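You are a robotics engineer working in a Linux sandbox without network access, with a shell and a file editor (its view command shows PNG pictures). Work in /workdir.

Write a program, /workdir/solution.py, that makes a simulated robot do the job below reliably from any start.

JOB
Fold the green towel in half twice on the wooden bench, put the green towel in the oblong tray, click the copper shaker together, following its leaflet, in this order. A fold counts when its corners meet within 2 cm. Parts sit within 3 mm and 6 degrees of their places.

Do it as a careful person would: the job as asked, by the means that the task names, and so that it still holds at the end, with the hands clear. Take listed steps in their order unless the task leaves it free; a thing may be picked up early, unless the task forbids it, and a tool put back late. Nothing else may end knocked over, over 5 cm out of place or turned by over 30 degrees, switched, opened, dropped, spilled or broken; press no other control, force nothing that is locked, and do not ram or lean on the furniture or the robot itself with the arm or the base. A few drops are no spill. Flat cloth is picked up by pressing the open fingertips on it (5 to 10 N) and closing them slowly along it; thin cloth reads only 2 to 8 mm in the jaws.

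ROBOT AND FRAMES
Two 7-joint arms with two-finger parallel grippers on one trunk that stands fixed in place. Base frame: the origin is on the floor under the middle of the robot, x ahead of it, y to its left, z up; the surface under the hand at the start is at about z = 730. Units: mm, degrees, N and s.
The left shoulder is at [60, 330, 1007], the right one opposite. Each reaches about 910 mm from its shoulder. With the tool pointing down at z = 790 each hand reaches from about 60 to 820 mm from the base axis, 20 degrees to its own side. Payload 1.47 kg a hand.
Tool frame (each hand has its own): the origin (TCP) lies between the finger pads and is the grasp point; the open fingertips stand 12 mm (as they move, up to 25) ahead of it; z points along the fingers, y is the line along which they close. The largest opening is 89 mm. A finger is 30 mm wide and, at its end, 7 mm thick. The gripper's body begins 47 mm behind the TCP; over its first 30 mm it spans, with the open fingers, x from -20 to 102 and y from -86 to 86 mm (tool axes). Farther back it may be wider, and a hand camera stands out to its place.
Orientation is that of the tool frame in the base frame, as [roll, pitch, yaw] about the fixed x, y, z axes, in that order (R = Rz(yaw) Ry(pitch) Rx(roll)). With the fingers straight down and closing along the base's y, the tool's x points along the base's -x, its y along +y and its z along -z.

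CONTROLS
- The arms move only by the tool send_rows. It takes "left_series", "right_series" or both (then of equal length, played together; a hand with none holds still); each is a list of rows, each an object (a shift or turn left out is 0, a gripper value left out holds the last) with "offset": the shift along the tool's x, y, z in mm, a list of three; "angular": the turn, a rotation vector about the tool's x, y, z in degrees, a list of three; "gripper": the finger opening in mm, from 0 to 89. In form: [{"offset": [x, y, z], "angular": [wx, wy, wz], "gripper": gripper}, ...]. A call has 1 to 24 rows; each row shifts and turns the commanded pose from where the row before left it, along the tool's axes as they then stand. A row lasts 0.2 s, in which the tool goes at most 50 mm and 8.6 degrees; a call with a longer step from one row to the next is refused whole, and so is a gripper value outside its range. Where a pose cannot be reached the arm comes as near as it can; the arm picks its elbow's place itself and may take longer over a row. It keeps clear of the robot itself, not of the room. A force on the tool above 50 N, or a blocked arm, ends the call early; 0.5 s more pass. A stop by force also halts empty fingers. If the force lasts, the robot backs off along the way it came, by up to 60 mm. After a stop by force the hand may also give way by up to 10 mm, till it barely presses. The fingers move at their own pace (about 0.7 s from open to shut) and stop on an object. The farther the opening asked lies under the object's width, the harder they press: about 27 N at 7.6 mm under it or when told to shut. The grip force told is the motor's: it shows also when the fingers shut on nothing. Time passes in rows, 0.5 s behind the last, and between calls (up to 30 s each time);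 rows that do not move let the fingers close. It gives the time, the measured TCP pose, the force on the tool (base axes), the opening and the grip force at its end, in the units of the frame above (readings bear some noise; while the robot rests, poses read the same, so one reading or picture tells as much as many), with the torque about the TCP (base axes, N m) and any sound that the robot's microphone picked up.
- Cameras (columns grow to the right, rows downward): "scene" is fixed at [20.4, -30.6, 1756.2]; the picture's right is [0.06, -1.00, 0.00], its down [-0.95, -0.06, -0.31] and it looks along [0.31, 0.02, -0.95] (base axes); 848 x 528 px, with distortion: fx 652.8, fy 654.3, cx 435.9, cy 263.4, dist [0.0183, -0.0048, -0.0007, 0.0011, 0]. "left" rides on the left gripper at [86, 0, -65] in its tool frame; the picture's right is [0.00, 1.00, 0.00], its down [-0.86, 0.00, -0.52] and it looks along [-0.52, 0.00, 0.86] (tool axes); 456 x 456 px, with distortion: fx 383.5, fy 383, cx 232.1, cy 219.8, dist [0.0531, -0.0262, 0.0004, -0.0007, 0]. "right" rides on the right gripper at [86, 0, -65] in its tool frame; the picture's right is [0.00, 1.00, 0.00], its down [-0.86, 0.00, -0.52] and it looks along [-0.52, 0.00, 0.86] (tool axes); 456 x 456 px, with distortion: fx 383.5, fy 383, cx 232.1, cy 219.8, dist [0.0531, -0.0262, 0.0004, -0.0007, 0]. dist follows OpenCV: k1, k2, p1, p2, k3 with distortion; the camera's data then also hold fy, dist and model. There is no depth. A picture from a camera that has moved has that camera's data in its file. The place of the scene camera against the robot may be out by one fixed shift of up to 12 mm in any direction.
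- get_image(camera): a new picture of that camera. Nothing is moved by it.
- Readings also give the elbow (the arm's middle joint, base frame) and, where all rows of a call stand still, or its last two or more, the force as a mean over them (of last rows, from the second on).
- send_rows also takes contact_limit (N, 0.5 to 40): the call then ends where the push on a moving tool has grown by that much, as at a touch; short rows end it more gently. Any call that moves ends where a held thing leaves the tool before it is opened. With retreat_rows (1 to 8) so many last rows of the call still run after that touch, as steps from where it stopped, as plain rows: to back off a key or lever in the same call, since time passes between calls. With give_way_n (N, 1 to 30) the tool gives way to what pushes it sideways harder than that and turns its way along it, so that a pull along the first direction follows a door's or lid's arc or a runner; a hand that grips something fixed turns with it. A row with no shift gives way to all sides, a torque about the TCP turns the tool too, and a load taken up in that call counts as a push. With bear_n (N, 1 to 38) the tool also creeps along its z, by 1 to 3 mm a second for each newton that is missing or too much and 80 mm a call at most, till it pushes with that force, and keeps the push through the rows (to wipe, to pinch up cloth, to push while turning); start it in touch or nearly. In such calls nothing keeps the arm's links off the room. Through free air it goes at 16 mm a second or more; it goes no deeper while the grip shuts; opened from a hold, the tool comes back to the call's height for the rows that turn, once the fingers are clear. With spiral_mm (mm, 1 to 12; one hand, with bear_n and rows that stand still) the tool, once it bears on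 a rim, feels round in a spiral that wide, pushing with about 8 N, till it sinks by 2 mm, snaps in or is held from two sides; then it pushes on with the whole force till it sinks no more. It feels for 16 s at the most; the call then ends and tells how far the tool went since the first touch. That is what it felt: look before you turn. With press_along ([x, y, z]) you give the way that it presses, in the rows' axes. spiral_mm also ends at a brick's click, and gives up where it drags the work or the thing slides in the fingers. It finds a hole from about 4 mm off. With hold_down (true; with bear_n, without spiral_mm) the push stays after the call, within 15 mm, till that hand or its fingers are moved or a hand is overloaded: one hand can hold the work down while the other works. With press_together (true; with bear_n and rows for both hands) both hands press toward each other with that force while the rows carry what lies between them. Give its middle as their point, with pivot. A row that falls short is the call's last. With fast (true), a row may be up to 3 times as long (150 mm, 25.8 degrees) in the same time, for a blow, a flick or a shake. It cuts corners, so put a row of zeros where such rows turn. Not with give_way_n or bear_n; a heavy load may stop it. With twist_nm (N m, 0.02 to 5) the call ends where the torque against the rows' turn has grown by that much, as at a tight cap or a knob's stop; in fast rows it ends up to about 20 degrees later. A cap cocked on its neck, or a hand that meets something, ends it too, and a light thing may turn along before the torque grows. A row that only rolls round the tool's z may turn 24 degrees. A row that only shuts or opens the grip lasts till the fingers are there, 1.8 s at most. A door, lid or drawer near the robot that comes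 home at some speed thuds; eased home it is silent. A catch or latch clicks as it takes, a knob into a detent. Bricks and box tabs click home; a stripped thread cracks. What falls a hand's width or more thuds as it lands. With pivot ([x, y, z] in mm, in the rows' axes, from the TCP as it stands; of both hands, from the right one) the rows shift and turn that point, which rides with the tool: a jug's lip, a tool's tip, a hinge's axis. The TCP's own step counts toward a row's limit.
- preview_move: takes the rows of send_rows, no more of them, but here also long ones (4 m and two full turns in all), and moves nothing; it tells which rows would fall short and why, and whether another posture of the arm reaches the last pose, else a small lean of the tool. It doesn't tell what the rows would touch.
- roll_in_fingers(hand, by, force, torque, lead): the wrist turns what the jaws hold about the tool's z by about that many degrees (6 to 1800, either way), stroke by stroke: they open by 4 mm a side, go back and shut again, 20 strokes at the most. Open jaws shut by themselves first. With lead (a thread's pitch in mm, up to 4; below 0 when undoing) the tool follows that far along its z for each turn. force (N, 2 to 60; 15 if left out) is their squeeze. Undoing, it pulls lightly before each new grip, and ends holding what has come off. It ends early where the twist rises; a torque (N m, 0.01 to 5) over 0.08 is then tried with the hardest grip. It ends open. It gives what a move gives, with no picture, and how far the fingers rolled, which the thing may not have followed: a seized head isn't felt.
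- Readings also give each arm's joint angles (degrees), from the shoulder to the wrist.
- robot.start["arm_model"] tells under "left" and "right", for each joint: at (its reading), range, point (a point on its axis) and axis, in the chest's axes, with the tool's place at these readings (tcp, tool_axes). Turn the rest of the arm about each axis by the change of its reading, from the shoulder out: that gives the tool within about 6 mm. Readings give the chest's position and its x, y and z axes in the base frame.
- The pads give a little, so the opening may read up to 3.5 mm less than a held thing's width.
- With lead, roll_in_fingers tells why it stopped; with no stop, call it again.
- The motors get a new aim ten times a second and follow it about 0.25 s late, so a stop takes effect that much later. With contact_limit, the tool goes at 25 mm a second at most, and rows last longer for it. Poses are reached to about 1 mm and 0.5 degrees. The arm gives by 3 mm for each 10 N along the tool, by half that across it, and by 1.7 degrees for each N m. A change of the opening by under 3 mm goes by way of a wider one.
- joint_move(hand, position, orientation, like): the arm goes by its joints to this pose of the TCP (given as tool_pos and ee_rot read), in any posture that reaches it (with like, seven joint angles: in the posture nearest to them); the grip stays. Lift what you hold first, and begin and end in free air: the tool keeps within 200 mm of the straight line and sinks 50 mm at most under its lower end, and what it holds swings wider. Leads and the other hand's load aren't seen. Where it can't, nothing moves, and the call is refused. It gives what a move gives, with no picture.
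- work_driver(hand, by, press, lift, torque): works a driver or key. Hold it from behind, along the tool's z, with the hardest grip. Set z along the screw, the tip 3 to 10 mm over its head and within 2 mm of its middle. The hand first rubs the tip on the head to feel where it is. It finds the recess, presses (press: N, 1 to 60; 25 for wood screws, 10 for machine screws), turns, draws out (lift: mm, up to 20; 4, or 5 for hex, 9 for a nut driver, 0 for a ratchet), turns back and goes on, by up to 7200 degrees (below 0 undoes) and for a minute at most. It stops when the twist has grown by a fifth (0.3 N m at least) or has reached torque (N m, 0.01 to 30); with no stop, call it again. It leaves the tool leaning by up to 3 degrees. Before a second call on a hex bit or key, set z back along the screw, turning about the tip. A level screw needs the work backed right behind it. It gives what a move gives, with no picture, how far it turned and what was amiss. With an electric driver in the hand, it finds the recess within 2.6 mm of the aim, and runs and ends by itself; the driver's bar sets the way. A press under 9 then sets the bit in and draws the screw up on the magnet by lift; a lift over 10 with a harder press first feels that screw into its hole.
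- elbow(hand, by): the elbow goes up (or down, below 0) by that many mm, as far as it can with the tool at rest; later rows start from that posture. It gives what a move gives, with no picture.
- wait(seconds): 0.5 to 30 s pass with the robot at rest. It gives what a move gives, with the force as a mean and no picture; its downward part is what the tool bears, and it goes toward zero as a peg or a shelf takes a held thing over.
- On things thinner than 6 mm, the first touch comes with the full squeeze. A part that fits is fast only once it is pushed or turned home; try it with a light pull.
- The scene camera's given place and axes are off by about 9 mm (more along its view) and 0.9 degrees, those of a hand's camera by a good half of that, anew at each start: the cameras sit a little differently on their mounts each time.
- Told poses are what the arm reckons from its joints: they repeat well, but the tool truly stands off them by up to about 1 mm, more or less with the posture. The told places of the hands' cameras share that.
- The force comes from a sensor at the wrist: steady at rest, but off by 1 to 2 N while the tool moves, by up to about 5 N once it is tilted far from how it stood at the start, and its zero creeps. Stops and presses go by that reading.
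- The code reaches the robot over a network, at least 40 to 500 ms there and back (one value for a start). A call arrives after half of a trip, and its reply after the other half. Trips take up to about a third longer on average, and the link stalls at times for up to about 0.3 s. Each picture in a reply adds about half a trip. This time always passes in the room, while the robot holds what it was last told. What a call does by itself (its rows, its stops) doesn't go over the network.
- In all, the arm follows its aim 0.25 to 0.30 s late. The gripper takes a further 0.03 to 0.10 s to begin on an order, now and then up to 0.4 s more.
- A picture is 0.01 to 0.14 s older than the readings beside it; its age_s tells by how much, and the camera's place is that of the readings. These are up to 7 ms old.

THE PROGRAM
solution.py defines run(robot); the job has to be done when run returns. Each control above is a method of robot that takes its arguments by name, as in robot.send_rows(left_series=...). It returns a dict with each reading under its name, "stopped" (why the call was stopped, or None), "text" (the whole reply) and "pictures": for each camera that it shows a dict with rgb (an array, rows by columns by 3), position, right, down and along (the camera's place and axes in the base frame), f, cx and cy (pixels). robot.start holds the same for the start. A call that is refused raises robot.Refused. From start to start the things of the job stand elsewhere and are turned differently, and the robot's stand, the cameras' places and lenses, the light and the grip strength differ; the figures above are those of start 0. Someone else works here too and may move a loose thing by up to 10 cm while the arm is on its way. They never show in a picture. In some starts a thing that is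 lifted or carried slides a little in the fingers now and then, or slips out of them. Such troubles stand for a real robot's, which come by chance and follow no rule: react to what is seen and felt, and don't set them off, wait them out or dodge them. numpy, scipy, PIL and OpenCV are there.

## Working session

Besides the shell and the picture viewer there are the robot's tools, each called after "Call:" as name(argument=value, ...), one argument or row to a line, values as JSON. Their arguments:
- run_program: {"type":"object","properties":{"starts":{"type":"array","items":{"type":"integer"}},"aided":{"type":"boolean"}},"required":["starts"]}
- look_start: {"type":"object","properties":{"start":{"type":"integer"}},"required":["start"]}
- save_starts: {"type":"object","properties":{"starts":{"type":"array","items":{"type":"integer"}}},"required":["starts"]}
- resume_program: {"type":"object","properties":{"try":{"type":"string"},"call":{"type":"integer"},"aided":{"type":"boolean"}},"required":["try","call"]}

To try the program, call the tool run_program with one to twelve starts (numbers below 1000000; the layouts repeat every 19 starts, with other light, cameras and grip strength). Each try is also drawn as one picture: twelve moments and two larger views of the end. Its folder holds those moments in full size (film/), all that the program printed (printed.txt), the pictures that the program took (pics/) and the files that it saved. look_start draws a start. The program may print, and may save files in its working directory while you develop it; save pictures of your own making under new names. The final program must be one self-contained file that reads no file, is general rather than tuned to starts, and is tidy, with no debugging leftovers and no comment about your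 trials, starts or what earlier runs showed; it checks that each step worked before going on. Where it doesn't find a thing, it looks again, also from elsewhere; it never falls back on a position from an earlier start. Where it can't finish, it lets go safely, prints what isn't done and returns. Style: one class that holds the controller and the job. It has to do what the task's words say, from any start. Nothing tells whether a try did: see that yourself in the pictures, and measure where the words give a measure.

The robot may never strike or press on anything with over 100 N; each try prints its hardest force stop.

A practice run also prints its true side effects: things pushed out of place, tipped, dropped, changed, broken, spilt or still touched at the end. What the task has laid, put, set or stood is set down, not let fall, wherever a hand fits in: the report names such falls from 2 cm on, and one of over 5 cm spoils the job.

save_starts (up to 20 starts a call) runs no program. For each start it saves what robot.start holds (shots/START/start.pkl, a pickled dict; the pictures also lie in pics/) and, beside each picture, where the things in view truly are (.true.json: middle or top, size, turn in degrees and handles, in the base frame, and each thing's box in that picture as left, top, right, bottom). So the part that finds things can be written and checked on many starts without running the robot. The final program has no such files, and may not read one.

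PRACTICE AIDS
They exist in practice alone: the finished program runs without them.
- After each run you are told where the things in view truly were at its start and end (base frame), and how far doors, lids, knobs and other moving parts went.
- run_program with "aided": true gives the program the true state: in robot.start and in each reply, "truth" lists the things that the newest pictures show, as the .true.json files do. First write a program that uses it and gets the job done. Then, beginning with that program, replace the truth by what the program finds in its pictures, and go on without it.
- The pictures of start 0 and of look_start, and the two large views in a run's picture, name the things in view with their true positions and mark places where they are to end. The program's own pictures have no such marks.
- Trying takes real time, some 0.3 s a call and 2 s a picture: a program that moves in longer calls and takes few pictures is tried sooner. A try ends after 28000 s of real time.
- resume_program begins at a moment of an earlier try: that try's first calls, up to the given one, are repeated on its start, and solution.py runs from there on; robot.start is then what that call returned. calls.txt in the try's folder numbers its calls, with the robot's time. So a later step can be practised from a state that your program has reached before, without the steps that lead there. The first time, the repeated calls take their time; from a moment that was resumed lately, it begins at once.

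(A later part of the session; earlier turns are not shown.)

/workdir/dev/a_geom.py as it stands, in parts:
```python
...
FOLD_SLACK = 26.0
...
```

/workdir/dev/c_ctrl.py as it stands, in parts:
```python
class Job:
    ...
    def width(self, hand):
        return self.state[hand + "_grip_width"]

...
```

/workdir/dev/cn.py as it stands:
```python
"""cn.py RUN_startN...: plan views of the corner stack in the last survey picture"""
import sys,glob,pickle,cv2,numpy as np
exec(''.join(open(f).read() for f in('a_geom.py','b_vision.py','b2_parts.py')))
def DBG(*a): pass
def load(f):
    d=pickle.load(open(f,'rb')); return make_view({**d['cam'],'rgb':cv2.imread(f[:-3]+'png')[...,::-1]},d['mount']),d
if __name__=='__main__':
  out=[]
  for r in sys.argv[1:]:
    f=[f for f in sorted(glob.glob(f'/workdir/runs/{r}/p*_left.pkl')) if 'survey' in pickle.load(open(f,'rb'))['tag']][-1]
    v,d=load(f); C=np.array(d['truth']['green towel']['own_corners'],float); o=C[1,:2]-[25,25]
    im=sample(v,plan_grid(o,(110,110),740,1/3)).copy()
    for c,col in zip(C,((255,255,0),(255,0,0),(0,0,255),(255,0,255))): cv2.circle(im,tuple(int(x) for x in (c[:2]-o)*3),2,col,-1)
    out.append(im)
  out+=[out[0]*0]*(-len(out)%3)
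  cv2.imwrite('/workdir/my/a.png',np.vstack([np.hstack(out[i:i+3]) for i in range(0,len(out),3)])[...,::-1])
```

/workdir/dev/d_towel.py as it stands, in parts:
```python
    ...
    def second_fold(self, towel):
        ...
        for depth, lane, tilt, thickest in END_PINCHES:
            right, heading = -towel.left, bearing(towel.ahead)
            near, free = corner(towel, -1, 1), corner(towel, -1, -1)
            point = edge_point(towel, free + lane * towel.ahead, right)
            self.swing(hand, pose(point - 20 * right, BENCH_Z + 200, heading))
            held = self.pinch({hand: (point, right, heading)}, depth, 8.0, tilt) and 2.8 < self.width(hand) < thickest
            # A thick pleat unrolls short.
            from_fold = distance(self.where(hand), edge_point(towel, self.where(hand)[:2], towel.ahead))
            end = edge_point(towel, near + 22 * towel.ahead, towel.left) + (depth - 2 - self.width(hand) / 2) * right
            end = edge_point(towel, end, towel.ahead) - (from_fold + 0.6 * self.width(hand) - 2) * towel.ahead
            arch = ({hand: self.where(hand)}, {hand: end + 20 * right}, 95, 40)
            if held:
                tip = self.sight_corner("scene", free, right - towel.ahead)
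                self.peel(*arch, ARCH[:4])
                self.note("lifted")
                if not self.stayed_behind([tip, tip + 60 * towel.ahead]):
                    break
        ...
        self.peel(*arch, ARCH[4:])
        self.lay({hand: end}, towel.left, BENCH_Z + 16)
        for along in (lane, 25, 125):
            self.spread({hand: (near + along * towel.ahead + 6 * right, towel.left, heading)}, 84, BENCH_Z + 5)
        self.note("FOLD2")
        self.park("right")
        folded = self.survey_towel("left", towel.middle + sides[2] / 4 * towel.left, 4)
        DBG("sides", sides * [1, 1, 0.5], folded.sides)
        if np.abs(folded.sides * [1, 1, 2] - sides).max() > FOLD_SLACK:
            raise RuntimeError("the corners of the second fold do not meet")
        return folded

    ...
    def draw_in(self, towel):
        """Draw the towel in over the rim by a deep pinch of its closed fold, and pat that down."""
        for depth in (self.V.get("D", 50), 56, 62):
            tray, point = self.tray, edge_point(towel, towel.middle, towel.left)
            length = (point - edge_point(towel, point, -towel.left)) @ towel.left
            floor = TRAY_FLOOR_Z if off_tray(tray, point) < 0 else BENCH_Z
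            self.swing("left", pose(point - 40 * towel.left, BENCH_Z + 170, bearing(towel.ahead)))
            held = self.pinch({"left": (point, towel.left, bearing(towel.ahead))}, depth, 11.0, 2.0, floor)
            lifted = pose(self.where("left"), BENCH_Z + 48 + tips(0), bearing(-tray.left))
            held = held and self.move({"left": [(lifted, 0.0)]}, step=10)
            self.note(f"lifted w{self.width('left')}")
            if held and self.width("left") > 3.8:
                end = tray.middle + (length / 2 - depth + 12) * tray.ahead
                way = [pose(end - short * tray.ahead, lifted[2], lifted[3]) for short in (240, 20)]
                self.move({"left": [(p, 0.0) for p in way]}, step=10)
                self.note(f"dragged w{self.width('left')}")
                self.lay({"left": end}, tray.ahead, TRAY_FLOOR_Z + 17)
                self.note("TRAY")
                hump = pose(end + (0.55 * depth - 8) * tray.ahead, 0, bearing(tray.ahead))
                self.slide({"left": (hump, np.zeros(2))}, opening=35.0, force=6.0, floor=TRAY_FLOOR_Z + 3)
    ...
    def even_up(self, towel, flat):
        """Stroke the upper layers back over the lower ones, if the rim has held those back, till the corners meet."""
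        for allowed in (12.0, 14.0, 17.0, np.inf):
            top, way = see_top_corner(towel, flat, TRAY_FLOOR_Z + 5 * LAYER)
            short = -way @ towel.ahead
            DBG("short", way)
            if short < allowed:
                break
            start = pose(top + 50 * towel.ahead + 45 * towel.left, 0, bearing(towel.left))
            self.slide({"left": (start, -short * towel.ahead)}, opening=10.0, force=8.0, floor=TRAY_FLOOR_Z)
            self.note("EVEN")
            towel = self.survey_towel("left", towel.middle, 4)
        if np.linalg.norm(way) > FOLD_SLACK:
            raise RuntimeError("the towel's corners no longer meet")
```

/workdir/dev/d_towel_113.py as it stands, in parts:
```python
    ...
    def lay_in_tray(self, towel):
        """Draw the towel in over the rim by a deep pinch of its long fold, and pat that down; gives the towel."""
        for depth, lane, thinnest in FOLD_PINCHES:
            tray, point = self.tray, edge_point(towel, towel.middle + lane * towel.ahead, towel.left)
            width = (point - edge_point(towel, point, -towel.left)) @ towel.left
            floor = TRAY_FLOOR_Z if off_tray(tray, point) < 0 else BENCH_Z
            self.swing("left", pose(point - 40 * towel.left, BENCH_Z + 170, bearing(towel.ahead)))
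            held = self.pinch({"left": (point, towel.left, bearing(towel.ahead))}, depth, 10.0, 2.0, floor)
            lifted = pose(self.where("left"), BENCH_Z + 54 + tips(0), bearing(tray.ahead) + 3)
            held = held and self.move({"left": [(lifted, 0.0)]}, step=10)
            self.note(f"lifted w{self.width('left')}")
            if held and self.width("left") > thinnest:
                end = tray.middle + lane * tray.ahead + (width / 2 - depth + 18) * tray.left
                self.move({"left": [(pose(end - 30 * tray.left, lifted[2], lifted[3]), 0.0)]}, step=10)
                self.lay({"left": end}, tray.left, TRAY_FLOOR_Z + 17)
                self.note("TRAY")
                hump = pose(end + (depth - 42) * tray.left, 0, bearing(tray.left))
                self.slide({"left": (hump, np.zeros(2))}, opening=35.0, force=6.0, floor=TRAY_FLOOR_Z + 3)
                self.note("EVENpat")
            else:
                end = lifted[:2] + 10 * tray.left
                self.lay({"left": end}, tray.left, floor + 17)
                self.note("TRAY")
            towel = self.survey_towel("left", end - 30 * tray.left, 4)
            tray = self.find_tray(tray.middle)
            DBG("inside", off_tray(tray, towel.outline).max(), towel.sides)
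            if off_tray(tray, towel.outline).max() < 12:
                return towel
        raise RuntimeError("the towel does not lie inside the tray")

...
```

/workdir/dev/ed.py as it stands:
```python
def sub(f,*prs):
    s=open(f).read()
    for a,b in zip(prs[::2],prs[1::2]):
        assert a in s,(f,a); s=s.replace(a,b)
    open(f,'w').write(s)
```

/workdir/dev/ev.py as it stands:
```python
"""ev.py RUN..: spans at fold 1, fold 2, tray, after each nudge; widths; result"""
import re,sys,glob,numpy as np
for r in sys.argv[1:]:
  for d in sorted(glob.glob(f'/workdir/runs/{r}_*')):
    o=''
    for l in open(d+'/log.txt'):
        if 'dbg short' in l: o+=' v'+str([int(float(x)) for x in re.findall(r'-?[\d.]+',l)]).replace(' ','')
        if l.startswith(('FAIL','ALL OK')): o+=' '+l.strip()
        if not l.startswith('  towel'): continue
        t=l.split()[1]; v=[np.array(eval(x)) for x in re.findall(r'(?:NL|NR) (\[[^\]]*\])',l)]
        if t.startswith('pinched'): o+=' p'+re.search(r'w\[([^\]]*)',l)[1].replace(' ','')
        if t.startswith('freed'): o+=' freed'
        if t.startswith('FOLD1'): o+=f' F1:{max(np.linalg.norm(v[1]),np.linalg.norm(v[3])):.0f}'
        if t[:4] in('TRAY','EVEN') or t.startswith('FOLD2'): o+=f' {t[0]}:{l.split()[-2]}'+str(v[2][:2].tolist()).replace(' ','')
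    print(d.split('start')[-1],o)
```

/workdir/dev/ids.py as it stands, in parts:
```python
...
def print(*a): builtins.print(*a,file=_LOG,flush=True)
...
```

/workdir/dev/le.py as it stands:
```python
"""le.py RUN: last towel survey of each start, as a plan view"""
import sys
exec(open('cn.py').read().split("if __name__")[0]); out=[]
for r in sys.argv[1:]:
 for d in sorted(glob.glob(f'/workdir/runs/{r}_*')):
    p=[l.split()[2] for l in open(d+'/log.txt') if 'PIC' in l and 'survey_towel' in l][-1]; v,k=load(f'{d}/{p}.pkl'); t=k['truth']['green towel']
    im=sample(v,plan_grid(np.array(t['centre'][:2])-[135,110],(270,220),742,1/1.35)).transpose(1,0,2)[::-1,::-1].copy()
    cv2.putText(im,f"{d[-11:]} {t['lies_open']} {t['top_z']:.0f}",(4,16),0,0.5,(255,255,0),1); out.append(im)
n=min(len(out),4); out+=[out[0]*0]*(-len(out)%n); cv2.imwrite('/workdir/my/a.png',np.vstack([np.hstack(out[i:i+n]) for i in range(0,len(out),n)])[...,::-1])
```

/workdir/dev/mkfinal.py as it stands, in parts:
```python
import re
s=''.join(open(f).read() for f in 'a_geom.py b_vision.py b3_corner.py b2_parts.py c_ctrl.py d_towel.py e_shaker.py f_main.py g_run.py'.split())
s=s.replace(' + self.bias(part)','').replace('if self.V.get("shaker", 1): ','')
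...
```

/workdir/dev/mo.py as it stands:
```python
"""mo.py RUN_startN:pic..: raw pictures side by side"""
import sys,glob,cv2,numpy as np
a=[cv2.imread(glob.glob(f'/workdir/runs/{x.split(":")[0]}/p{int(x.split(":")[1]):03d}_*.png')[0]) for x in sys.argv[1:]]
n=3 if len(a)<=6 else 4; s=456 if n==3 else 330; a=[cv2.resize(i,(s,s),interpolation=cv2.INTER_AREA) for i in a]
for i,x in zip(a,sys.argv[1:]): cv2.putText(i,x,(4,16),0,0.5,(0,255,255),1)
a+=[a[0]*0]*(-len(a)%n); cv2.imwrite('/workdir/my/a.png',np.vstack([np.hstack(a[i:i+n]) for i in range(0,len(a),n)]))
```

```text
truly, at the start (base frame, mm): green towel middle [421.0, 38.0, 731.0], its own corners [[579.0, 252.0, 731.0], [279.0, 256.0, 731.0], [270.0, -167.0, 731.0], [569.0, -170.0, 732.0]], 100% lying open; wooden bench top [499.0, -251.0, 730.0], turned 90.0 degrees; tray top [390.0, 373.0, 734.0], turned -92.0 degrees; shaker boot middle [387.0, -353.0, 739.0], turned 180.0 degrees; shaker tin middle [287.0, -370.0, 774.0], turned 55.0 degrees; strainer middle [227.0, -257.0, 737.0], turned 58.0 degrees; shaker dome middle [480.0, -324.0, 751.0], turned -130.0 degrees; shaker cap middle [328.0, -254.0, 739.0], turned 73.0 degrees; blue box inner wall middle [378.0, -451.0, 731.0], turned to 0.0 degrees (shut 90.0, open 0.0); blue box wall top middle [378.0, -478.0, 731.0], turned to -0.0 degrees (shut 90.0, open 0.0); blue box front wall middle [378.0, -505.0, 731.0], turned to -0.0 degrees (shut 90.0, open 0.0); blue box right front ear middle [263.0, -504.0, 731.0], turned to -0.0 degrees (shut 90.0, open 0.0); blue box left front ear middle [494.0, -504.0, 731.0], turned to -0.0 degrees (shut 90.0, open 0.0); brandy middle [562.0, -430.0, 739.0], turned -90.0 degrees; blue box middle [378.0, -616.0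, 731.0], turned -180.0 degrees; curacao middle [562.0, -535.0, 739.0], turned -90.0 degrees
truly, at the end (base frame, mm): green towel middle [373.0, 366.0, 739.0], its own corners [[278.0, 291.0, 735.0], [268.0, 306.0, 735.0], [273.0, 292.0, 742.0], [274.0, 292.0, 738.0]], 26% lying open; wooden bench top [499.0, -251.0, 730.0], turned 90.0 degrees; tray top [388.0, 373.0, 734.0], turned -91.0 degrees; shaker boot middle [387.0, -353.0, 739.0], turned 180.0 degrees; shaker tin middle [287.0, -370.0, 774.0], turned 55.0 degrees; strainer middle [227.0, -257.0, 737.0], turned 58.0 degrees; shaker dome middle [480.0, -324.0, 751.0], turned -130.0 degrees; shaker cap middle [328.0, -254.0, 739.0], turned 73.0 degrees; ring handle middle [355.0, 580.0, 760.0], turned 90.0 degrees; blue box right front ear middle [263.0, -504.0, 731.0], turned to -0.0 degrees (shut 90.0, open 0.0); blue box wall top middle [378.0, -478.0, 731.0], turned to -0.0 degrees (shut 90.0, open 0.0); blue box inner wall middle [378.0, -451.0, 731.0], turned to 0.0 degrees (shut 90.0, open 0.0); blue box front wall middle [378.0, -505.0, 731.0], turned to -0.0 degrees (shut 90.0, open 0.0); oblong tray middle [388.0, 373.0, 740.0], turned -91.0 degrees; green shot cup middle [440.0, 580.0, 758.0], turned 90.0 degrees; blue box right side middle [263.0, -616.0, 731.0], turned to 0.0 degrees (shut 90.0, open 0.0)
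truly, parts that move: blue box inner wall turns from 90 (shut) to 0 (open) degrees: 0 at the start, 0 to 0 on the way, 0 at the end; blue box wall top turns from 90 (shut) to 0 (open) degrees: -0 at the start, -0 to -0 on the way, -0 at the end; blue box front wall turns from 90 (shut) to 0 (open) degrees: -0 at the start, -0 to -0 on the way, -0 at the end; blue box right front ear turns from 90 (shut) to 0 (open) degrees: -0 at the start, -0 to -0 on the way, -0 at the end; blue box left front ear turns from 90 (shut) to 0 (open) degrees: -0 at the start, -0 to -0 on the way, -0 at the end; blue box right side turns from 90 (shut) to 0 (open) degrees: 0 at the start, 0 to 0 on the way, 0 at the end; blue box left side turns from 90 (shut) to 0 (open) degrees: 0 at the start, 0 to 0 on the way, 0 at the end

start 25: the program ran to its end; ended at 347 s after 155 calls; force stops 0; side effects: none; picture: runs/132_start25/film.png
truly, at the start (base frame, mm): green towel middle [421.0, 38.0, 731.0], its own corners [[579.0, 252.0, 731.0], [279.0, 256.0, 731.0], [270.0, -167.0, 731.0], [569.0, -170.0, 732.0]], 100% lying open; wooden bench top [499.0, -251.0, 730.0], turned 90.0 degrees; tray top [390.0, 373.0, 734.0], turned -92.0 degrees; shaker boot middle [387.0, -353.0, 739.0], turned 180.0 degrees; shaker tin middle [287.0, -370.0, 774.0], turned 55.0 degrees; strainer middle [227.0, -257.0, 737.0], turned 58.0 degrees; shaker dome middle [480.0, -324.0, 751.0], turned -130.0 degrees; shaker cap middle [328.0, -254.0, 739.0], turned 73.0 degrees; blue box inner wall middle [378.0, -451.0, 731.0], turned to 0.0 degrees (shut 90.0, open 0.0); blue box wall top middle [378.0, -478.0, 731.0], turned to -0.0 degrees (shut 90.0, open 0.0); blue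 box front wall middle [378.0, -505.0, 731.0], turned to -0.0 degrees (shut 90.0, open 0.0); blue box left front ear middle [494.0, -504.0, 731.0], turned to -0.0 degrees (shut 90.0, open 0.0); brandy middle [562.0, -430.0, 739.0], turned -90.0 degrees; blue box middle [378.0, -616.0, 731.0], turned -180.0 degrees; curacao middle [562.0, -535.0, 739.0], turned -90.0 degrees; blue box left side middle [494.0, -616.0, 731.0], turned to 0.0 degrees (shut 90.0, open 0.0)
truly, at the end (base frame, mm): green towel middle [383.0, 374.0, 738.0], its own corners [[270.0, 312.0, 737.0], [274.0, 312.0, 735.0], [279.0, 317.0, 743.0], [276.0, 316.0, 738.0]], 26% lying open; wooden bench top [499.0, -251.0, 730.0], turned 90.0 degrees; tray top [391.0, 370.0, 734.0], turned -94.0 degrees; shaker boot middle [387.0, -353.0, 739.0], turned 180.0 degrees; shaker tin middle [287.0, -370.0, 774.0], turned 55.0 degrees; strainer middle [227.0, -257.0, 737.0], turned 58.0 degrees; shaker dome middle [480.0, -324.0, 751.0], turned -130.0 degrees; shaker cap middle [328.0, -254.0, 739.0], turned 73.0 degrees; ring handle middle [355.0, 580.0, 760.0], turned 90.0 degrees; blue box right front ear middle [263.0, -504.0, 731.0], turned to -0.0 degrees (shut 90.0, open 0.0); blue box wall top middle [378.0, -478.0, 731.0], turned to -0.0 degrees (shut 90.0, open 0.0); blue box inner wall middle [378.0, -451.0, 731.0], turned to 0.0 degrees (shut 90.0, open 0.0); blue box front wall middle [378.0, -505.0, 731.0], turned to -0.0 degrees (shut 90.0, open 0.0); green shot cup middle [440.0, 580.0, 758.0], turned 90.0 degrees; oblong tray middle [391.0, 370.0, 740.0], turned -94.0 degrees; blue box right side middle [263.0, -616.0, 731.0], turned to 0.0 degrees (shut 90.0, open 0.0)
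truly, parts that move: blue box inner wall turns from 90 (shut) to 0 (open) degrees: 0 at the start, 0 to 0 on the way, 0 at the end; blue box wall top turns from 90 (shut) to 0 (open) degrees: -0 at the start, -0 to -0 on the way, -0 at the end; blue box front wall turns from 90 (shut) to 0 (open) degrees: -0 at the start, -0 to -0 on the way, -0 at the end; blue box left front ear turns from 90 (shut) to 0 (open) degrees: -0 at the start, -0 to -0 on the way, -0 at the end; blue box left side turns from 90 (shut) to 0 (open) degrees: 0 at the start, 0 to 0 on the way, 0 at the end; blue box right front ear turns from 90 (shut) to 0 (open) degrees: -0 at the start, -0 to -0 on the way, -0 at the end; blue box right side turns from 90 (shut) to 0 (open) degrees: 0 at the start, 0 to 0 on the way, 0 at the end

start 11: the program ran to its end; ended at 329 s after 162 calls; force stops 0; side effects: none; picture: runs/132_start11/film.png
truly, at the start (base frame, mm): green towel middle [455.0, 79.0, 731.0], its own corners [[613.0, 294.0, 731.0], [312.0, 297.0, 731.0], [304.0, -126.0, 731.0], [604.0, -129.0, 732.0]], 100% lying open; wooden bench top [549.0, -201.0, 730.0], turned 90.0 degrees; tray top [468.0, 415.0, 734.0], turned -89.0 degrees; shaker boot middle [399.0, -235.0, 739.0], turned 20.0 degrees; shaker tin middle [576.0, -190.0, 774.0], turned -179.0 degrees; strainer middle [301.0, -185.0, 737.0], turned -153.0 degrees; shaker dome middle [519.0, -306.0, 751.0], turned 52.0 degrees; shaker cap middle [339.0, -308.0, 739.0], turned 168.0 degrees; shaker leaflet middle [750.0, -113.0, 863.0], turned -90.0 degrees; blue box inner wall middle [428.0, -401.0, 731.0], turned to 0.0 degrees (shut 90.0, open 0.0); blue box wall top middle [428.0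, -428.0, 731.0], turned to -0.0 degrees (shut 90.0, open 0.0); blue box front wall middle [428.0, -455.0, 731.0], turned to -0.0 degrees (shut 90.0, open 0.0); blue box right front ear middle [313.0, -454.0, 731.0], turned to -0.0 degrees (shut 90.0, open 0.0); brandy middle [612.0, -380.0, 739.0], turned -90.0 degrees; blue box left front ear middle [544.0, -454.0, 731.0], turned to -0.0 degrees (shut 90.0, open 0.0); oblong tray middle [468.0, 415.0, 740.0], turned -89.0 degrees
truly, at the end (base frame, mm): green towel middle [468.0, 415.0, 738.0], its own corners [[369.0, 335.0, 737.0], [365.0, 336.0, 735.0], [375.0, 341.0, 742.0], [373.0, 342.0, 738.0]], 27% lying open; wooden bench top [549.0, -201.0, 730.0], turned 90.0 degrees; tray top [469.0, 415.0, 734.0], turned -89.0 degrees; shaker boot middle [399.0, -235.0, 739.0], turned 20.0 degrees; shaker tin middle [576.0, -190.0, 774.0], turned -179.0 degrees; strainer middle [301.0, -185.0, 737.0], turned -153.0 degrees; shaker dome middle [519.0, -306.0, 751.0], turned 52.0 degrees; shaker cap middle [339.0, -308.0, 739.0], turned 168.0 degrees; blue box right front ear middle [313.0, -454.0, 731.0], turned to -0.0 degrees (shut 90.0, open 0.0); blue box right side middle [313.0, -566.0, 731.0], turned to 0.0 degrees (shut 90.0, open 0.0); blue box front wall middle [428.0, -455.0, 731.0], turned to -0.0 degrees (shut 90.0, open 0.0); blue box wall top middle [428.0, -428.0, 731.0], turned to -0.0 degrees (shut 90.0, open 0.0); blue box inner wall middle [428.0, -401.0, 731.0], turned to 0.0 degrees (shut 90.0, open 0.0); ring handle middle [405.0, 630.0, 760.0], turned 90.0 degrees; blue box middle [428.0, -566.0, 731.0], turned -180.0 degrees; oblong tray middle [469.0, 415.0, 740.0], turned -89.0 degrees
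truly, parts that move: blue box inner wall turns from 90 (shut) to 0 (open) degrees: 0 at the start, 0 to 0 on the way, 0 at the end; blue box wall top turns from 90 (shut) to 0 (open) degrees: -0 at the start, -0 to -0 on the way, -0 at the end; blue box front wall turns from 90 (shut) to 0 (open) degrees: -0 at the start, -0 to -0 on the way, -0 at the end; blue box right front ear turns from 90 (shut) to 0 (open) degrees: -0 at the start, -0 to -0 on the way, -0 at the end; blue box left front ear turns from 90 (shut) to 0 (open) degrees: -0 at the start, -0 to -0 on the way, -0 at the end; blue box right side turns from 90 (shut) to 0 (open) degrees: 0 at the start, 0 to 0 on the way, 0 at the end; blue box right back ear turns from 90 (shut) to 0 (open) degrees: 0 at the start, 0 to 0 on the way, 0 at the end; blue box back wall turns from 90 (shut) to 0 (open) degrees: -0 at the start, -0 to -0 on the way, -0 at the end

start 28: the program ran to its end; ended at 150 s after 73 calls; force stops 0; side effects: none; picture: runs/132_start28/film.png
truly, at the start (base frame, mm): green towel middle [534.0, 84.0, 731.0], its own corners [[697.0, 295.0, 731.0], [397.0, 305.0, 731.0], [378.0, -117.0, 731.0], [678.0, -127.0, 732.0]], 100% lying open; wooden bench top [649.0, -201.0, 730.0], turned 90.0 degrees; tray top [559.0, 409.0, 734.0], turned -90.0 degrees; shaker boot middle [574.0, -214.0, 739.0], turned 88.0 degrees; shaker tin middle [545.0, -310.0, 774.0], turned -145.0 degrees; strainer middle [430.0, -239.0, 737.0], turned 93.0 degrees; shaker dome middle [692.0, -240.0, 751.0], turned 143.0 degrees; shaker cap middle [414.0, -318.0, 739.0], turned 138.0 degrees; blue box inner wall middle [528.0, -401.0, 731.0], turned to 0.0 degrees (shut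 90.0, open 0.0); blue box right front ear middle [413.0, -454.0, 731.0], turned to -0.0 degrees (shut 90.0, open 0.0); blue box wall top middle [528.0, -428.0, 731.0], turned to -0.0 degrees (shut 90.0, open 0.0); oblong tray middle [559.0, 409.0, 740.0], turned -90.0 degrees; blue box front wall middle [528.0, -455.0, 731.0], turned to -0.0 degrees (shut 90.0, open 0.0)
truly, at the end (base frame, mm): green towel middle [449.0, 194.0, 734.0], its own corners [[379.0, 290.0, 731.0], [384.0, 293.0, 731.0], [382.0, 296.0, 737.0], [389.0, 311.0, 737.0]], 28% lying open; wooden bench top [649.0, -201.0, 730.0], turned 90.0 degrees; tray top [560.0, 411.0, 734.0], turned -91.0 degrees; shaker boot middle [574.0, -214.0, 739.0], turned 88.0 degrees; shaker tin middle [545.0, -310.0, 774.0], turned -145.0 degrees; strainer middle [430.0, -239.0, 737.0], turned 93.0 degrees; shaker dome middle [692.0, -240.0, 751.0], turned 143.0 degrees; shaker cap middle [414.0, -318.0, 739.0], turned 138.0 degrees; blue box right front ear middle [413.0, -454.0, 731.0], turned to -0.0 degrees (shut 90.0, open 0.0); blue box right side middle [413.0, -566.0, 731.0], turned to 0.0 degrees (shut 90.0, open 0.0); blue box front wall middle [528.0, -455.0, 731.0], turned to -0.0 degrees (shut 90.0, open 0.0); blue box wall top middle [528.0, -428.0, 731.0], turned to -0.0 degrees (shut 90.0, open 0.0); blue box right back ear middle [413.0, -676.0, 731.0], turned to 0.0 degrees (shut 90.0, open 0.0); blue box inner wall middle [528.0, -401.0, 731.0], turned to 0.0 degrees (shut 90.0, open 0.0); blue box middle [528.0, -566.0, 731.0], turned -180.0 degrees; oblong tray middle [560.0, 411.0, 740.0], turned -91.0 degrees
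truly, parts that move: blue box inner wall turns from 90 (shut) to 0 (open) degrees: 0 at the start, 0 to 0 on the way, 0 at the end; blue box right front ear turns from 90 (shut) to 0 (open) degrees: -0 at the start, -0 to -0 on the way, -0 at the end; blue box wall top turns from 90 (shut) to 0 (open) degrees: -0 at the start, -0 to -0 on the way, -0 at the end; blue box front wall turns from 90 (shut) to 0 (open) degrees: -0 at the start, -0 to -0 on the way, -0 at the end; blue box right side turns from 90 (shut) to 0 (open) degrees: 0 at the start, 0 to 0 on the way, 0 at the end; blue box right back ear turns from 90 (shut) to 0 (open) degrees: 0 at the start, 0 to 0 on the way, 0 at the end; blue box back wall turns from 90 (shut) to 0 (open) degrees: -0 at the start, -0 to -0 on the way, -0 at the end; blue box left front ear turns from 90 (shut) to 0 (open) degrees: -0 at the start, -0 to -0 on the way, -0 at the end

start 10: the program ran to its end; ended at 406 s after 195 calls; force stops 0; side effects: none; picture: runs/132_start10/film.png
truly, at the start (base frame, mm): green towel middle [451.0, 96.0, 731.0], its own corners [[603.0, 313.0, 731.0], [307.0, 310.0, 734.0], [302.0, -111.0, 731.0], [602.0, -110.0, 732.0]], 100% lying open; wooden bench top [549.0, -201.0, 730.0], turned 90.0 degrees; tray top [432.0, 408.0, 734.0], turned -91.0 degrees; shaker boot middle [479.0, -192.0, 739.0], turned -111.0 degrees; shaker tin middle [436.0, -315.0, 774.0], turned -77.0 degrees; strainer middle [346.0, -190.0, 737.0], turned 67.0 degrees; shaker dome middle [568.0, -259.0, 751.0], turned -180.0 degrees; shaker cap middle [281.0, -282.0, 739.0], turned -101.0 degrees; blue box inner wall middle [428.0, -401.0, 731.0], turned to 0.0 degrees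 (shut 90.0, open 0.0); blue box wall top middle [428.0, -428.0, 731.0], turned to -0.0 degrees (shut 90.0, open 0.0); blue box front wall middle [428.0, -455.0, 731.0], turned to -0.0 degrees (shut 90.0, open 0.0); blue box right front ear middle [313.0, -454.0, 731.0], turned to -0.0 degrees (shut 90.0, open 0.0); shaker leaflet middle [752.0, -120.0, 863.0], turned -90.0 degrees; brandy middle [612.0, -380.0, 739.0], turned -90.0 degrees; blue box left front ear middle [544.0, -454.0, 731.0], turned to -0.0 degrees (shut 90.0, open 0.0); oblong tray middle [432.0, 408.0, 740.0], turned -91.0 degrees
truly, at the end (base frame, mm): green towel middle [424.0, 433.0, 739.0], its own corners [[313.0, 369.0, 739.0], [315.0, 371.0, 735.0], [323.0, 374.0, 745.0], [319.0, 375.0, 740.0]], 27% lying open; wooden bench top [549.0, -201.0, 730.0], turned 90.0 degrees; tray top [435.0, 429.0, 734.0], turned -92.0 degrees; shaker boot middle [479.0, -192.0, 739.0], turned -111.0 degrees; shaker tin middle [436.0, -315.0, 774.0], turned -77.0 degrees; strainer middle [346.0, -190.0, 737.0], turned 67.0 degrees; shaker dome middle [568.0, -259.0, 751.0], turned -180.0 degrees; shaker cap middle [281.0, -282.0, 739.0], turned -101.0 degrees; blue box right front ear middle [313.0, -454.0, 731.0], turned to -0.0 degrees (shut 90.0, open 0.0); blue box right side middle [313.0, -566.0, 731.0], turned to 0.0 degrees (shut 90.0, open 0.0); blue box front wall middle [428.0, -455.0, 731.0], turned to -0.0 degrees (shut 90.0, open 0.0); blue box wall top middle [428.0, -428.0, 731.0], turned to -0.0 degrees (shut 90.0, open 0.0); oblong tray middle [435.0, 429.0, 740.0], turned -92.0 degrees; blue box inner wall middle [428.0, -401.0, 731.0], turned to 0.0 degrees (shut 90.0, open 0.0);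 ring handle middle [405.0, 630.0, 760.0], turned 90.0 degrees; blue box middle [428.0, -566.0, 731.0], turned -180.0 degrees
truly, parts that move: blue box inner wall turns from 90 (shut) to 0 (open) degrees: 0 at the start, 0 to 0 on the way, 0 at the end; blue box wall top turns from 90 (shut) to 0 (open) degrees: -0 at the start, -0 to -0 on the way, -0 at the end; blue box front wall turns from 90 (shut) to 0 (open) degrees: -0 at the start, -0 to -0 on the way, -0 at the end; blue box right front ear turns from 90 (shut) to 0 (open) degrees: -0 at the start, -0 to -0 on the way, -0 at the end; blue box left front ear turns from 90 (shut) to 0 (open) degrees: -0 at the start, -0 to -0 on the way, -0 at the end; blue box right side turns from 90 (shut) to 0 (open) degrees: 0 at the start, 0 to 0 on the way, 0 at the end; blue box right back ear turns from 90 (shut) to 0 (open) degrees: 0 at the start, 0 to 0 on the way, 0 at the end; blue box back wall turns from 90 (shut) to 0 (open) degrees: -0 at the start, -0 to -0 on the way, -0 at the end

start 15: the program ran to its end; ended at 332 s after 149 calls; force stops 0; side effects: none; picture: runs/132_start15/film.png
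truly, at the start (base frame, mm): green towel middle [585.0, 38.0, 731.0], its own corners [[743.0, 253.0, 731.0], [443.0, 256.0, 731.0], [434.0, -167.0, 731.0], [734.0, -170.0, 732.0]], 100% lying open; wooden bench top [649.0, -251.0, 730.0], turned 90.0 degrees; tray top [575.0, 367.0, 734.0], turned -90.0 degrees; shaker boot middle [668.0, -314.0, 739.0], turned 39.0 degrees; shaker tin middle [548.0, -342.0, 774.0], turned -168.0 degrees; strainer middle [408.0, -224.0, 737.0], turned 83.0 degrees; shaker dome middle [670.0, -219.0, 751.0], turned 97.0 degrees; shaker cap middle [475.0, -356.0, 739.0], turned -156.0 degrees; blue box inner wall middle [528.0, -451.0, 731.0], turned to 0.0 degrees (shut 90.0, open 0.0); blue box wall top middle [528.0, -478.0, 731.0], turned to -0.0 degrees (shut 90.0, open 0.0); blue box right front ear middle [413.0, -504.0, 731.0], turned to -0.0 degrees (shut 90.0, open 0.0); blue box front wall middle [528.0, -505.0, 731.0], turned to -0.0 degrees (shut 90.0, open 0.0); blue box left front ear middle [644.0, -504.0, 731.0], turned to -0.0 degrees (shut 90.0, open 0.0); brandy middle [712.0, -429.0, 739.0], turned -90.0 degrees; oblong tray middle [575.0, 367.0, 740.0], turned -90.0 degrees; blue box right side middle [413.0, -616.0, 731.0], turned to 0.0 degrees (shut 90.0, open 0.0)
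truly, at the end (base frame, mm): green towel middle [580.0, 373.0, 738.0], its own corners [[485.0, 296.0, 738.0], [481.0, 298.0, 735.0], [486.0, 297.0, 741.0], [483.0, 295.0, 739.0]], 26% lying open; wooden bench top [649.0, -251.0, 730.0], turned 90.0 degrees; tray top [576.0, 372.0, 734.0], turned -91.0 degrees; shaker boot middle [668.0, -314.0, 739.0], turned 39.0 degrees; shaker tin middle [548.0, -342.0, 774.0], turned -168.0 degrees; strainer middle [408.0, -224.0, 737.0], turned 83.0 degrees; shaker dome middle [670.0, -219.0, 751.0], turned 97.0 degrees; shaker cap middle [475.0, -356.0, 739.0], turned -156.0 degrees; blue box right front ear middle [413.0, -504.0, 731.0], turned to -0.0 degrees (shut 90.0, open 0.0); blue box right side middle [413.0, -616.0, 731.0], turned to 0.0 degrees (shut 90.0, open 0.0); ring handle middle [505.0, 580.0, 760.0], turned 90.0 degrees; blue box wall top middle [528.0, -478.0, 731.0], turned to -0.0 degrees (shut 90.0, open 0.0); blue box inner wall middle [528.0, -451.0, 731.0], turned to 0.0 degrees (shut 90.0, open 0.0); blue box front wall middle [528.0, -505.0, 731.0], turned to -0.0 degrees (shut 90.0, open 0.0); cover ring middle [505.0, 655.0, 736.0], turned 90.0 degrees; blue box middle [528.0, -616.0, 731.0], turned -180.0 degrees
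truly, parts that move: blue box inner wall turns from 90 (shut) to 0 (open) degrees: 0 at the start, 0 to 0 on the way, 0 at the end; blue box wall top turns from 90 (shut) to 0 (open) degrees: -0 at the start, -0 to -0 on the way, -0 at the end; blue box right front ear turns from 90 (shut) to 0 (open) degrees: -0 at the start, -0 to -0 on the way, -0 at the end; blue box front wall turns from 90 (shut) to 0 (open) degrees: -0 at the start, -0 to -0 on the way, -0 at the end; blue box left front ear turns from 90 (shut) to 0 (open) degrees: -0 at the start, -0 to -0 on the way, -0 at the end; blue box right side turns from 90 (shut) to 0 (open) degrees: 0 at the start, 0 to 0 on the way, 0 at the end; blue box right back ear turns from 90 (shut) to 0 (open) degrees: 0 at the start, 0 to 0 on the way, 0 at the end
```

```bash
cd /workdir/dev; python3 s6.py 132 | sed -E 's/ turn:[^ ]*//' | head -12; python3 ev.py 132 | sed -E 's/ T:[^ ]* E:[^ ]*//'; grep -E "towel |dbg|PIC|FAIL" ../runs/132_start28/log.txt | sed -n '/FOLD1/,$p' | grep -v "dbg tray" | cut -c1-150;  grep -E "towel (pin|lif|TRAY)|dbg ins|FAIL" ../runs/132_start18/log.txt | tail -13 | cut -c1-130
```

```text
10  6.8 F1:2,2|0,6 F2:-3,2|2,2|6,-3 pat:-1,2|5,-4|0,-19 w10.5 span 21
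11  6.7 F1:-1,1|0,8 F2:0,1|2,3|3,-1 pat:-1,-5|6,-9|1,-23 w3.5w5.1 span 24
12  6.4 F1:-2,1|-2,6 F2:-3,1|2,6|3,0 pat:-2,0|4,5|5,-1 w6.9 span 9
15  8.0 F1:-1,2|-3,9 F2:0,2|-1,4|2,2 pat:-1,-4|-2,-3|0,-6 w9.7 span 8
18  8.7 F1:0,4|-7,14 F2:0,5|-4,3|3,1 w3.6w3.6w3.6
2   7.6 F1:-3,1|-1,7 F2:-2,1|-1,1|0,-3 pat:-2,1|1,-10|-2,-19 w3.6w7.6 span 21
21  6.5 F1:-2,1|-3,8 F2:-2,2|-1,-1|1,-4 pat:-2,2|-1,-4|-5,-15 w9.9 span 18
25  6.1 F1:0,4|-7,12 F2:0,5|5,5|11,1 pat:0,4|4,-2|1,-14 w10.1 span 19
28  6.1 F1:-5,-4|4,2 F2:-5,-3|5,18|-2,3 
37  4.8 F1:-8,0|-3,7 F2:-7,1|-8,-5|-6,-11 pat:-7,0|-8,-11|-18,-32 w6.7 span 37
6   8.6 F1:-6,-2|0,4 F2:-6,-1|-5,3|-5,-2 pat:-16,-27|-16,-28|-16,-36 w3.5w4.3 span 40
9   8.8 F1:-4,-2|1,5 F2:-4,-3|-5,-2|-3,-4 pat:-2,-1|-2,-5|-7,-19 w3.6w9.2 span 21
10  freed p3.1,3.1 F1:13 p6.8 F:14[6,-3] p10.8 E:21[19,0] v[-19,-4] E:13[8,3] v[-8,-8] ALL OK
11  p5.1,2.9 F1:11 p6.7 F:8[3,-1] p6.1 T:8[-4,2] p8.0 E:23[22,2] v[-17,-2] E:13[10,5] v[-5,-5] ALL OK
12  p2.8,2.8 F1:9 p6.4 F:9[3,0] p8.1 E:9[0,5] v[-7,-8] ALL OK
15  p3.1,2.7 F1:11 p8.0 F:7[2,2] p10.1 E:8[5,-1] v[-5,-3] ALL OK
18  p3.2,3.6 F1:17 p8.7 F:8[3,1] p7.2 T:8[2,3] p6.8 T:10[2,4] p7.2 T:11[1,6] FAIL the towel does not lie inside the tray
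2  p4.8,4.8 F1:10 p7.6 F:8[0,-3] p8.0 T:9[2,5] p9.6 E:21[19,-1] v[-18,-1] E:11[7,3] v[-7,-7] ALL OK
21  p2.9,2.9 F1:9 p6.5 F:9[1,-4] p10.4 E:18[15,-5] v[-17,0] E:8[2,0] v[-5,-2] ALL OK
25  p2.9,2.9 F1:15 p6.1 F:15[11,1] p10.4 E:19[14,1] v[-15,-4] E:12[5,5] v[-7,-8] ALL OK
28  p2.9,2.9 F1:8 p6.1 F:24[-2,3] FAIL the corners of the second fold do not meet
37  p2.8,2.8 F1:10 p4.8 F:14[-6,-11] p8.4 E:37[32,-18] v[-28,4] E:20[14,-10] v[-10,-2] ALL OK
6  p2.7,3.5 F1:7 p8.6 F:9[-5,-2] p9.4 T:11[7,5] p6.6 E:40[35,-17] v[-37,-27] E:18[5,-14] v[-6,-4] ALL OK
9  p4.3,3.2 F1:7 p8.8 F:9[-3,-4] p8.4 T:19[11,14] p10.4 E:21[19,-7] v[-15,-1] E:11[7,-4] v[-4,-3] ALL OK
  towel FOLD1 NL [388, 303, 731] FL-NL [-5, -4, 5] NR-NL [-18, -421, 0] FR-NR [4, 2, 3] top 746 open 0.54 span 421 421
#46 PIC p015_left view_from_above<survey_towel
   dbg sides [298.08 300.11 418.31] [147.17 145.25 413.24]
   dbg room [0. 0.] 49.0 49.0
  towel pinched w[6.1] NL [388, 296, 731] FL-NL [-5, -4, 5] NR-NL [0, -410, 9] FR-NR [7, 4, 9] top 755 open 0.48 span 410 410
#51 PIC p016_scene sight_corner<second_fold
  towel lifted NL [388, 296, 731] FL-NL [-5, -4, 5] NR-NL [-1, -339, 71] FR-NR [2, 9, 6] top 816 open 0.41 span 346 339
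#53 PIC p017_scene stayed_behind<second_fold
   dbg rest 999
  towel down NL [388, 297, 731] FL-NL [-5, -3, 3] NR-NL [4, -56, 24] FR-NR [4, 8, 6] top 767 open 0.26 span 61 56
  towel opened NL [388, 297, 731] FL-NL [-5, -3, 0] NR-NL [-2, 0, 13] FR-NR [8, 18, -7] top 757 open 0.28 span 24 24
  towel FOLD2 NL [384, 293, 731] FL-NL [-5, -3, 0] NR-NL [-2, 3, 6] FR-NR [7, 15, 0] top 751 open 0.28 span 24 23
#72 PIC p018_left view_from_above<survey_towel
   dbg sides [147.17 145.25 206.62] [139.36 153.   223.4 ]
FAIL the corners of the second fold do not meet
  towel pinched w[7.2] NL [596, -40, 731] FL-NL [0, -5, 2] NR-NL [-2, -1, 6] FR-NR [6, -2, -3] top 765 open 0.24 span 7 6
  towel lifted w3.6 NL [602, -27, 731] FL-NL [0, -5, 2] NR-NL [2, 3, 5] FR-NR [2, -6, -2] top 806 open 0.24 span 9 8
  towel TRAY NL [602, -27, 731] FL-NL [1, -4, 2] NR-NL [2, 3, 5] FR-NR [3, -5, -2] top 757 open 0.27 span 8 7
   dbg inside 258.08 [149.41 149.27 211.  ] [  23.07 -282.07]
  towel pinched w[6.8] NL [601, -29, 731] FL-NL [0, -5, 2] NR-NL [2, 2, 5] FR-NR [2, -5, -2] top 769 open 0.23 span 8 7
  towel lifted w3.6 NL [606, -18, 731] FL-NL [0, -5, 2] NR-NL [2, 4, 5] FR-NR [2, -6, -2] top 807 open 0.21 span 10 9
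  towel TRAY NL [611, -8, 731] FL-NL [0, -5, 2] NR-NL [2, 4, 5] FR-NR [3, -6, -2] top 763 open 0.26 span 10 9
   dbg inside 239.82 [142.43 149.48 210.06] [  30.5  -265.38]
  towel pinched w[7.2] NL [609, -13, 731] FL-NL [0, -5, 2] NR-NL [2, 4, 5] FR-NR [2, -6, -2] top 774 open 0.22 span 10 9
  towel lifted w3.6 NL [611, -7, 731] FL-NL [0, -5, 2] NR-NL [1, 6, 5] FR-NR [3, -8, -2] top 812 open 0.21 span 11 11
  towel TRAY NL [612, -3, 731] FL-NL [0, -5, 2] NR-NL [1, 6, 5] FR-NR [3, -9, -1] top 773 open 0.25 span 11 11
   dbg inside 234.6 [138.44 149.08 202.04] [  32.06 -256.76]
FAIL the towel does not lie inside the tray
```

```bash
cd /workdir/dev; cat > p3.py <<'E'
import re,glob,numpy as np
R=[]
for d in sorted(glob.glob('/workdir/runs/1[23]*_start*')):
    n=int(d.split('/')[-1][:3])
    if n not in (129,130,131,132): continue
    S=[];F2=None
    for l in open(d+'/log.txt'):
        if 'dbg sides' in l: S.append([float(x) for x in re.findall(r'[\d.]+',l)])
        if l.startswith('  towel FOLD2'): F2=[np.array(eval(x)) for x in re.findall(r'(?:NL|NR) (\[[^\]]*\])',l)]; sp=l.split()[-2]; top=re.search(r'top (\d+)',l)[1]
    if F2 is not None: R.append((S[1][5]-S[0][2]/2,S[1][5]-S[1][2],d.split('/')[-1].replace('start',''),F2[2][1],F2[2][1]+F2[3][1],sp,top))
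for r in sorted(R)[::-1][:16]: print('%.1f %.1f %s NR %d FR %d span %s top %s'%r)
print([ (r[2],r[4],round(r[1])) for r in sorted(R)[::-1][16:] if r[4]>6])
E
python3 p3.py; grep -n "sides" b_vision.py; python3 mo.py 132_start28:15 132_start28:18 131_start14:18 130_start1:20 131_start14:19 130_start1:19
```

```text
14.2 16.8 132_28 NR 3 FR 18 span 24 top 751
10.8 8.8 130_1 NR 7 FR 19 span 21 top 754
8.7 11.2 129_14 NR 2 FR 17 span 21 top 750
7.5 9.5 131_14 NR 2 FR 13 span 21 top 752
4.7 4.7 132_12 NR 0 FR 6 span 9 top 760
4.2 1.6 131_143 NR 0 FR 4 span 9 top 761
3.7 4.1 129_33 NR 1 FR 7 span 16 top 750
3.4 4.9 130_164 NR 0 FR 6 span 9 top 751
3.0 5.1 129_3 NR -6 FR 1 span 17 top 749
2.5 1.4 129_9 NR -16 FR -12 span 21 top 751
2.4 1.9 132_6 NR -2 FR 3 span 9 top 762
2.3 0.8 130_17 NR 8 FR 8 span 13 top 759
2.2 2.8 129_28 NR -5 FR 2 span 14 top 752
2.1 2.6 130_8 NR 4 FR 6 span 14 top 758
1.9 0.4 131_104 NR -1 FR 2 span 6 top 756
1.7 -2.8 130_13 NR 7 FR 8 span 10 top 758
[('130_166', np.int64(7), -3), ('130_102', np.int64(7), -6), ('130_143', np.int64(8), -5), ('130_107', np.int64(7), -8)]
103:        insides = [cv2.erode(towel_mask(plan), disc(half + 3)) for plan in plans]
105:        marks = cv2.goodFeaturesToTrack(greys[0], 80, 0.1, 25, mask=insides[0], blockSize=15)
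112:                if not insides[k][v, u] or min(u, v) < wide or max(u, v) >= size - wide:
155:    """The towel's outline and axes around `middle`, or None. `sides`: the lengths of the left, right and near side."""
168:    towel.sides = np.array([distance(corner(towel, 1, side), corner(towel, -1, side)) for side in (1, -1)]
```

View /workdir/my/a.png

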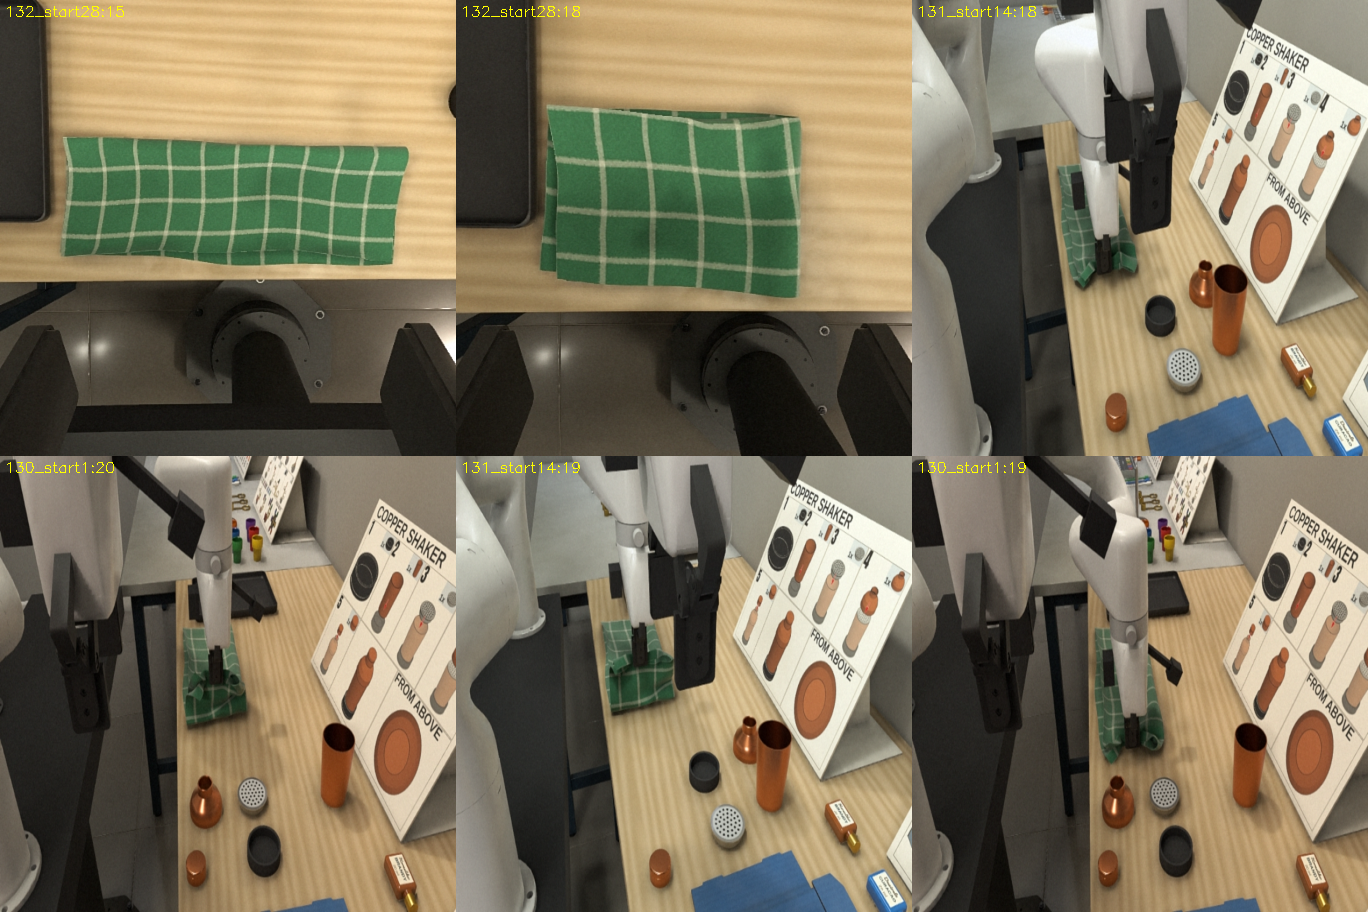

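```bash
cd /workdir/dev; python3 - <<'E'
import re,glob,numpy as np
R=[];Q=[]
for d in sorted(glob.glob('/workdir/runs/*_start*')):
    n=int(d.split('/')[-1][:3])
    if n not in (97,103,122,123,124,125,129,130,131,132): continue
    S=[[float(x) for x in re.findall(r'[\d.]+',l)] for l in open(d+'/log.txt') if 'dbg sides' in l]
    if len(S)>1: R.append(np.subtract(S[1][3:],S[1][:3])); Q.append(np.multiply(S[0][3:],[2,2,1])-S[0][:3])
R=np.array(R);Q=np.array(Q); print(np.sort(R,0)[[0,1,2,-3,-2,-1]].round(0).T); print(np.sort(Q,0)[[0,1,2,-3,-2,-1]].round(0).T)
E
cat > /tmp/e.py <<'E'
from ed import sub
sub('d_towel.py','for depth in (self.V.get("D", 50), 56, 62):','for depth, thinnest in ((52, 4.3), (58, 4.3), (66, 3.8), (72, 2.5), (60, 2.5)):',
'self.width("left") > 3.8:','self.width("left") > thinnest:',
'(depth - 2 - self.width(hand) / 2) * right','(depth + 1 - self.width(hand) / 2) * right',
'for allowed in (12.0, 14.0, 17.0, np.inf):','for allowed in (12.5, 9.0, 11.0, np.inf):',
'np.abs(folded.sides * [1, 1, 2] - sides).max() > FOLD_SLACK','np.abs(folded.sides - sides * [1, 1, 0.5]).max() > 0.8 * FOLD_SLACK')
E
PYTHONPATH=. python3 /tmp/e.py; python3 le.py 132
```

```text
[[-8. -6. -6.  8. 10. 10.]
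 [-2.  1.  1. 13. 13. 14.]
 [-8. -6. -6.  9. 11. 17.]]
[[-15. -14. -13.   0.   2.   9.]
 [-16. -16. -13.   4.   6.   7.]
 [-12.  -9.  -8.   7.   7.   9.]]
```

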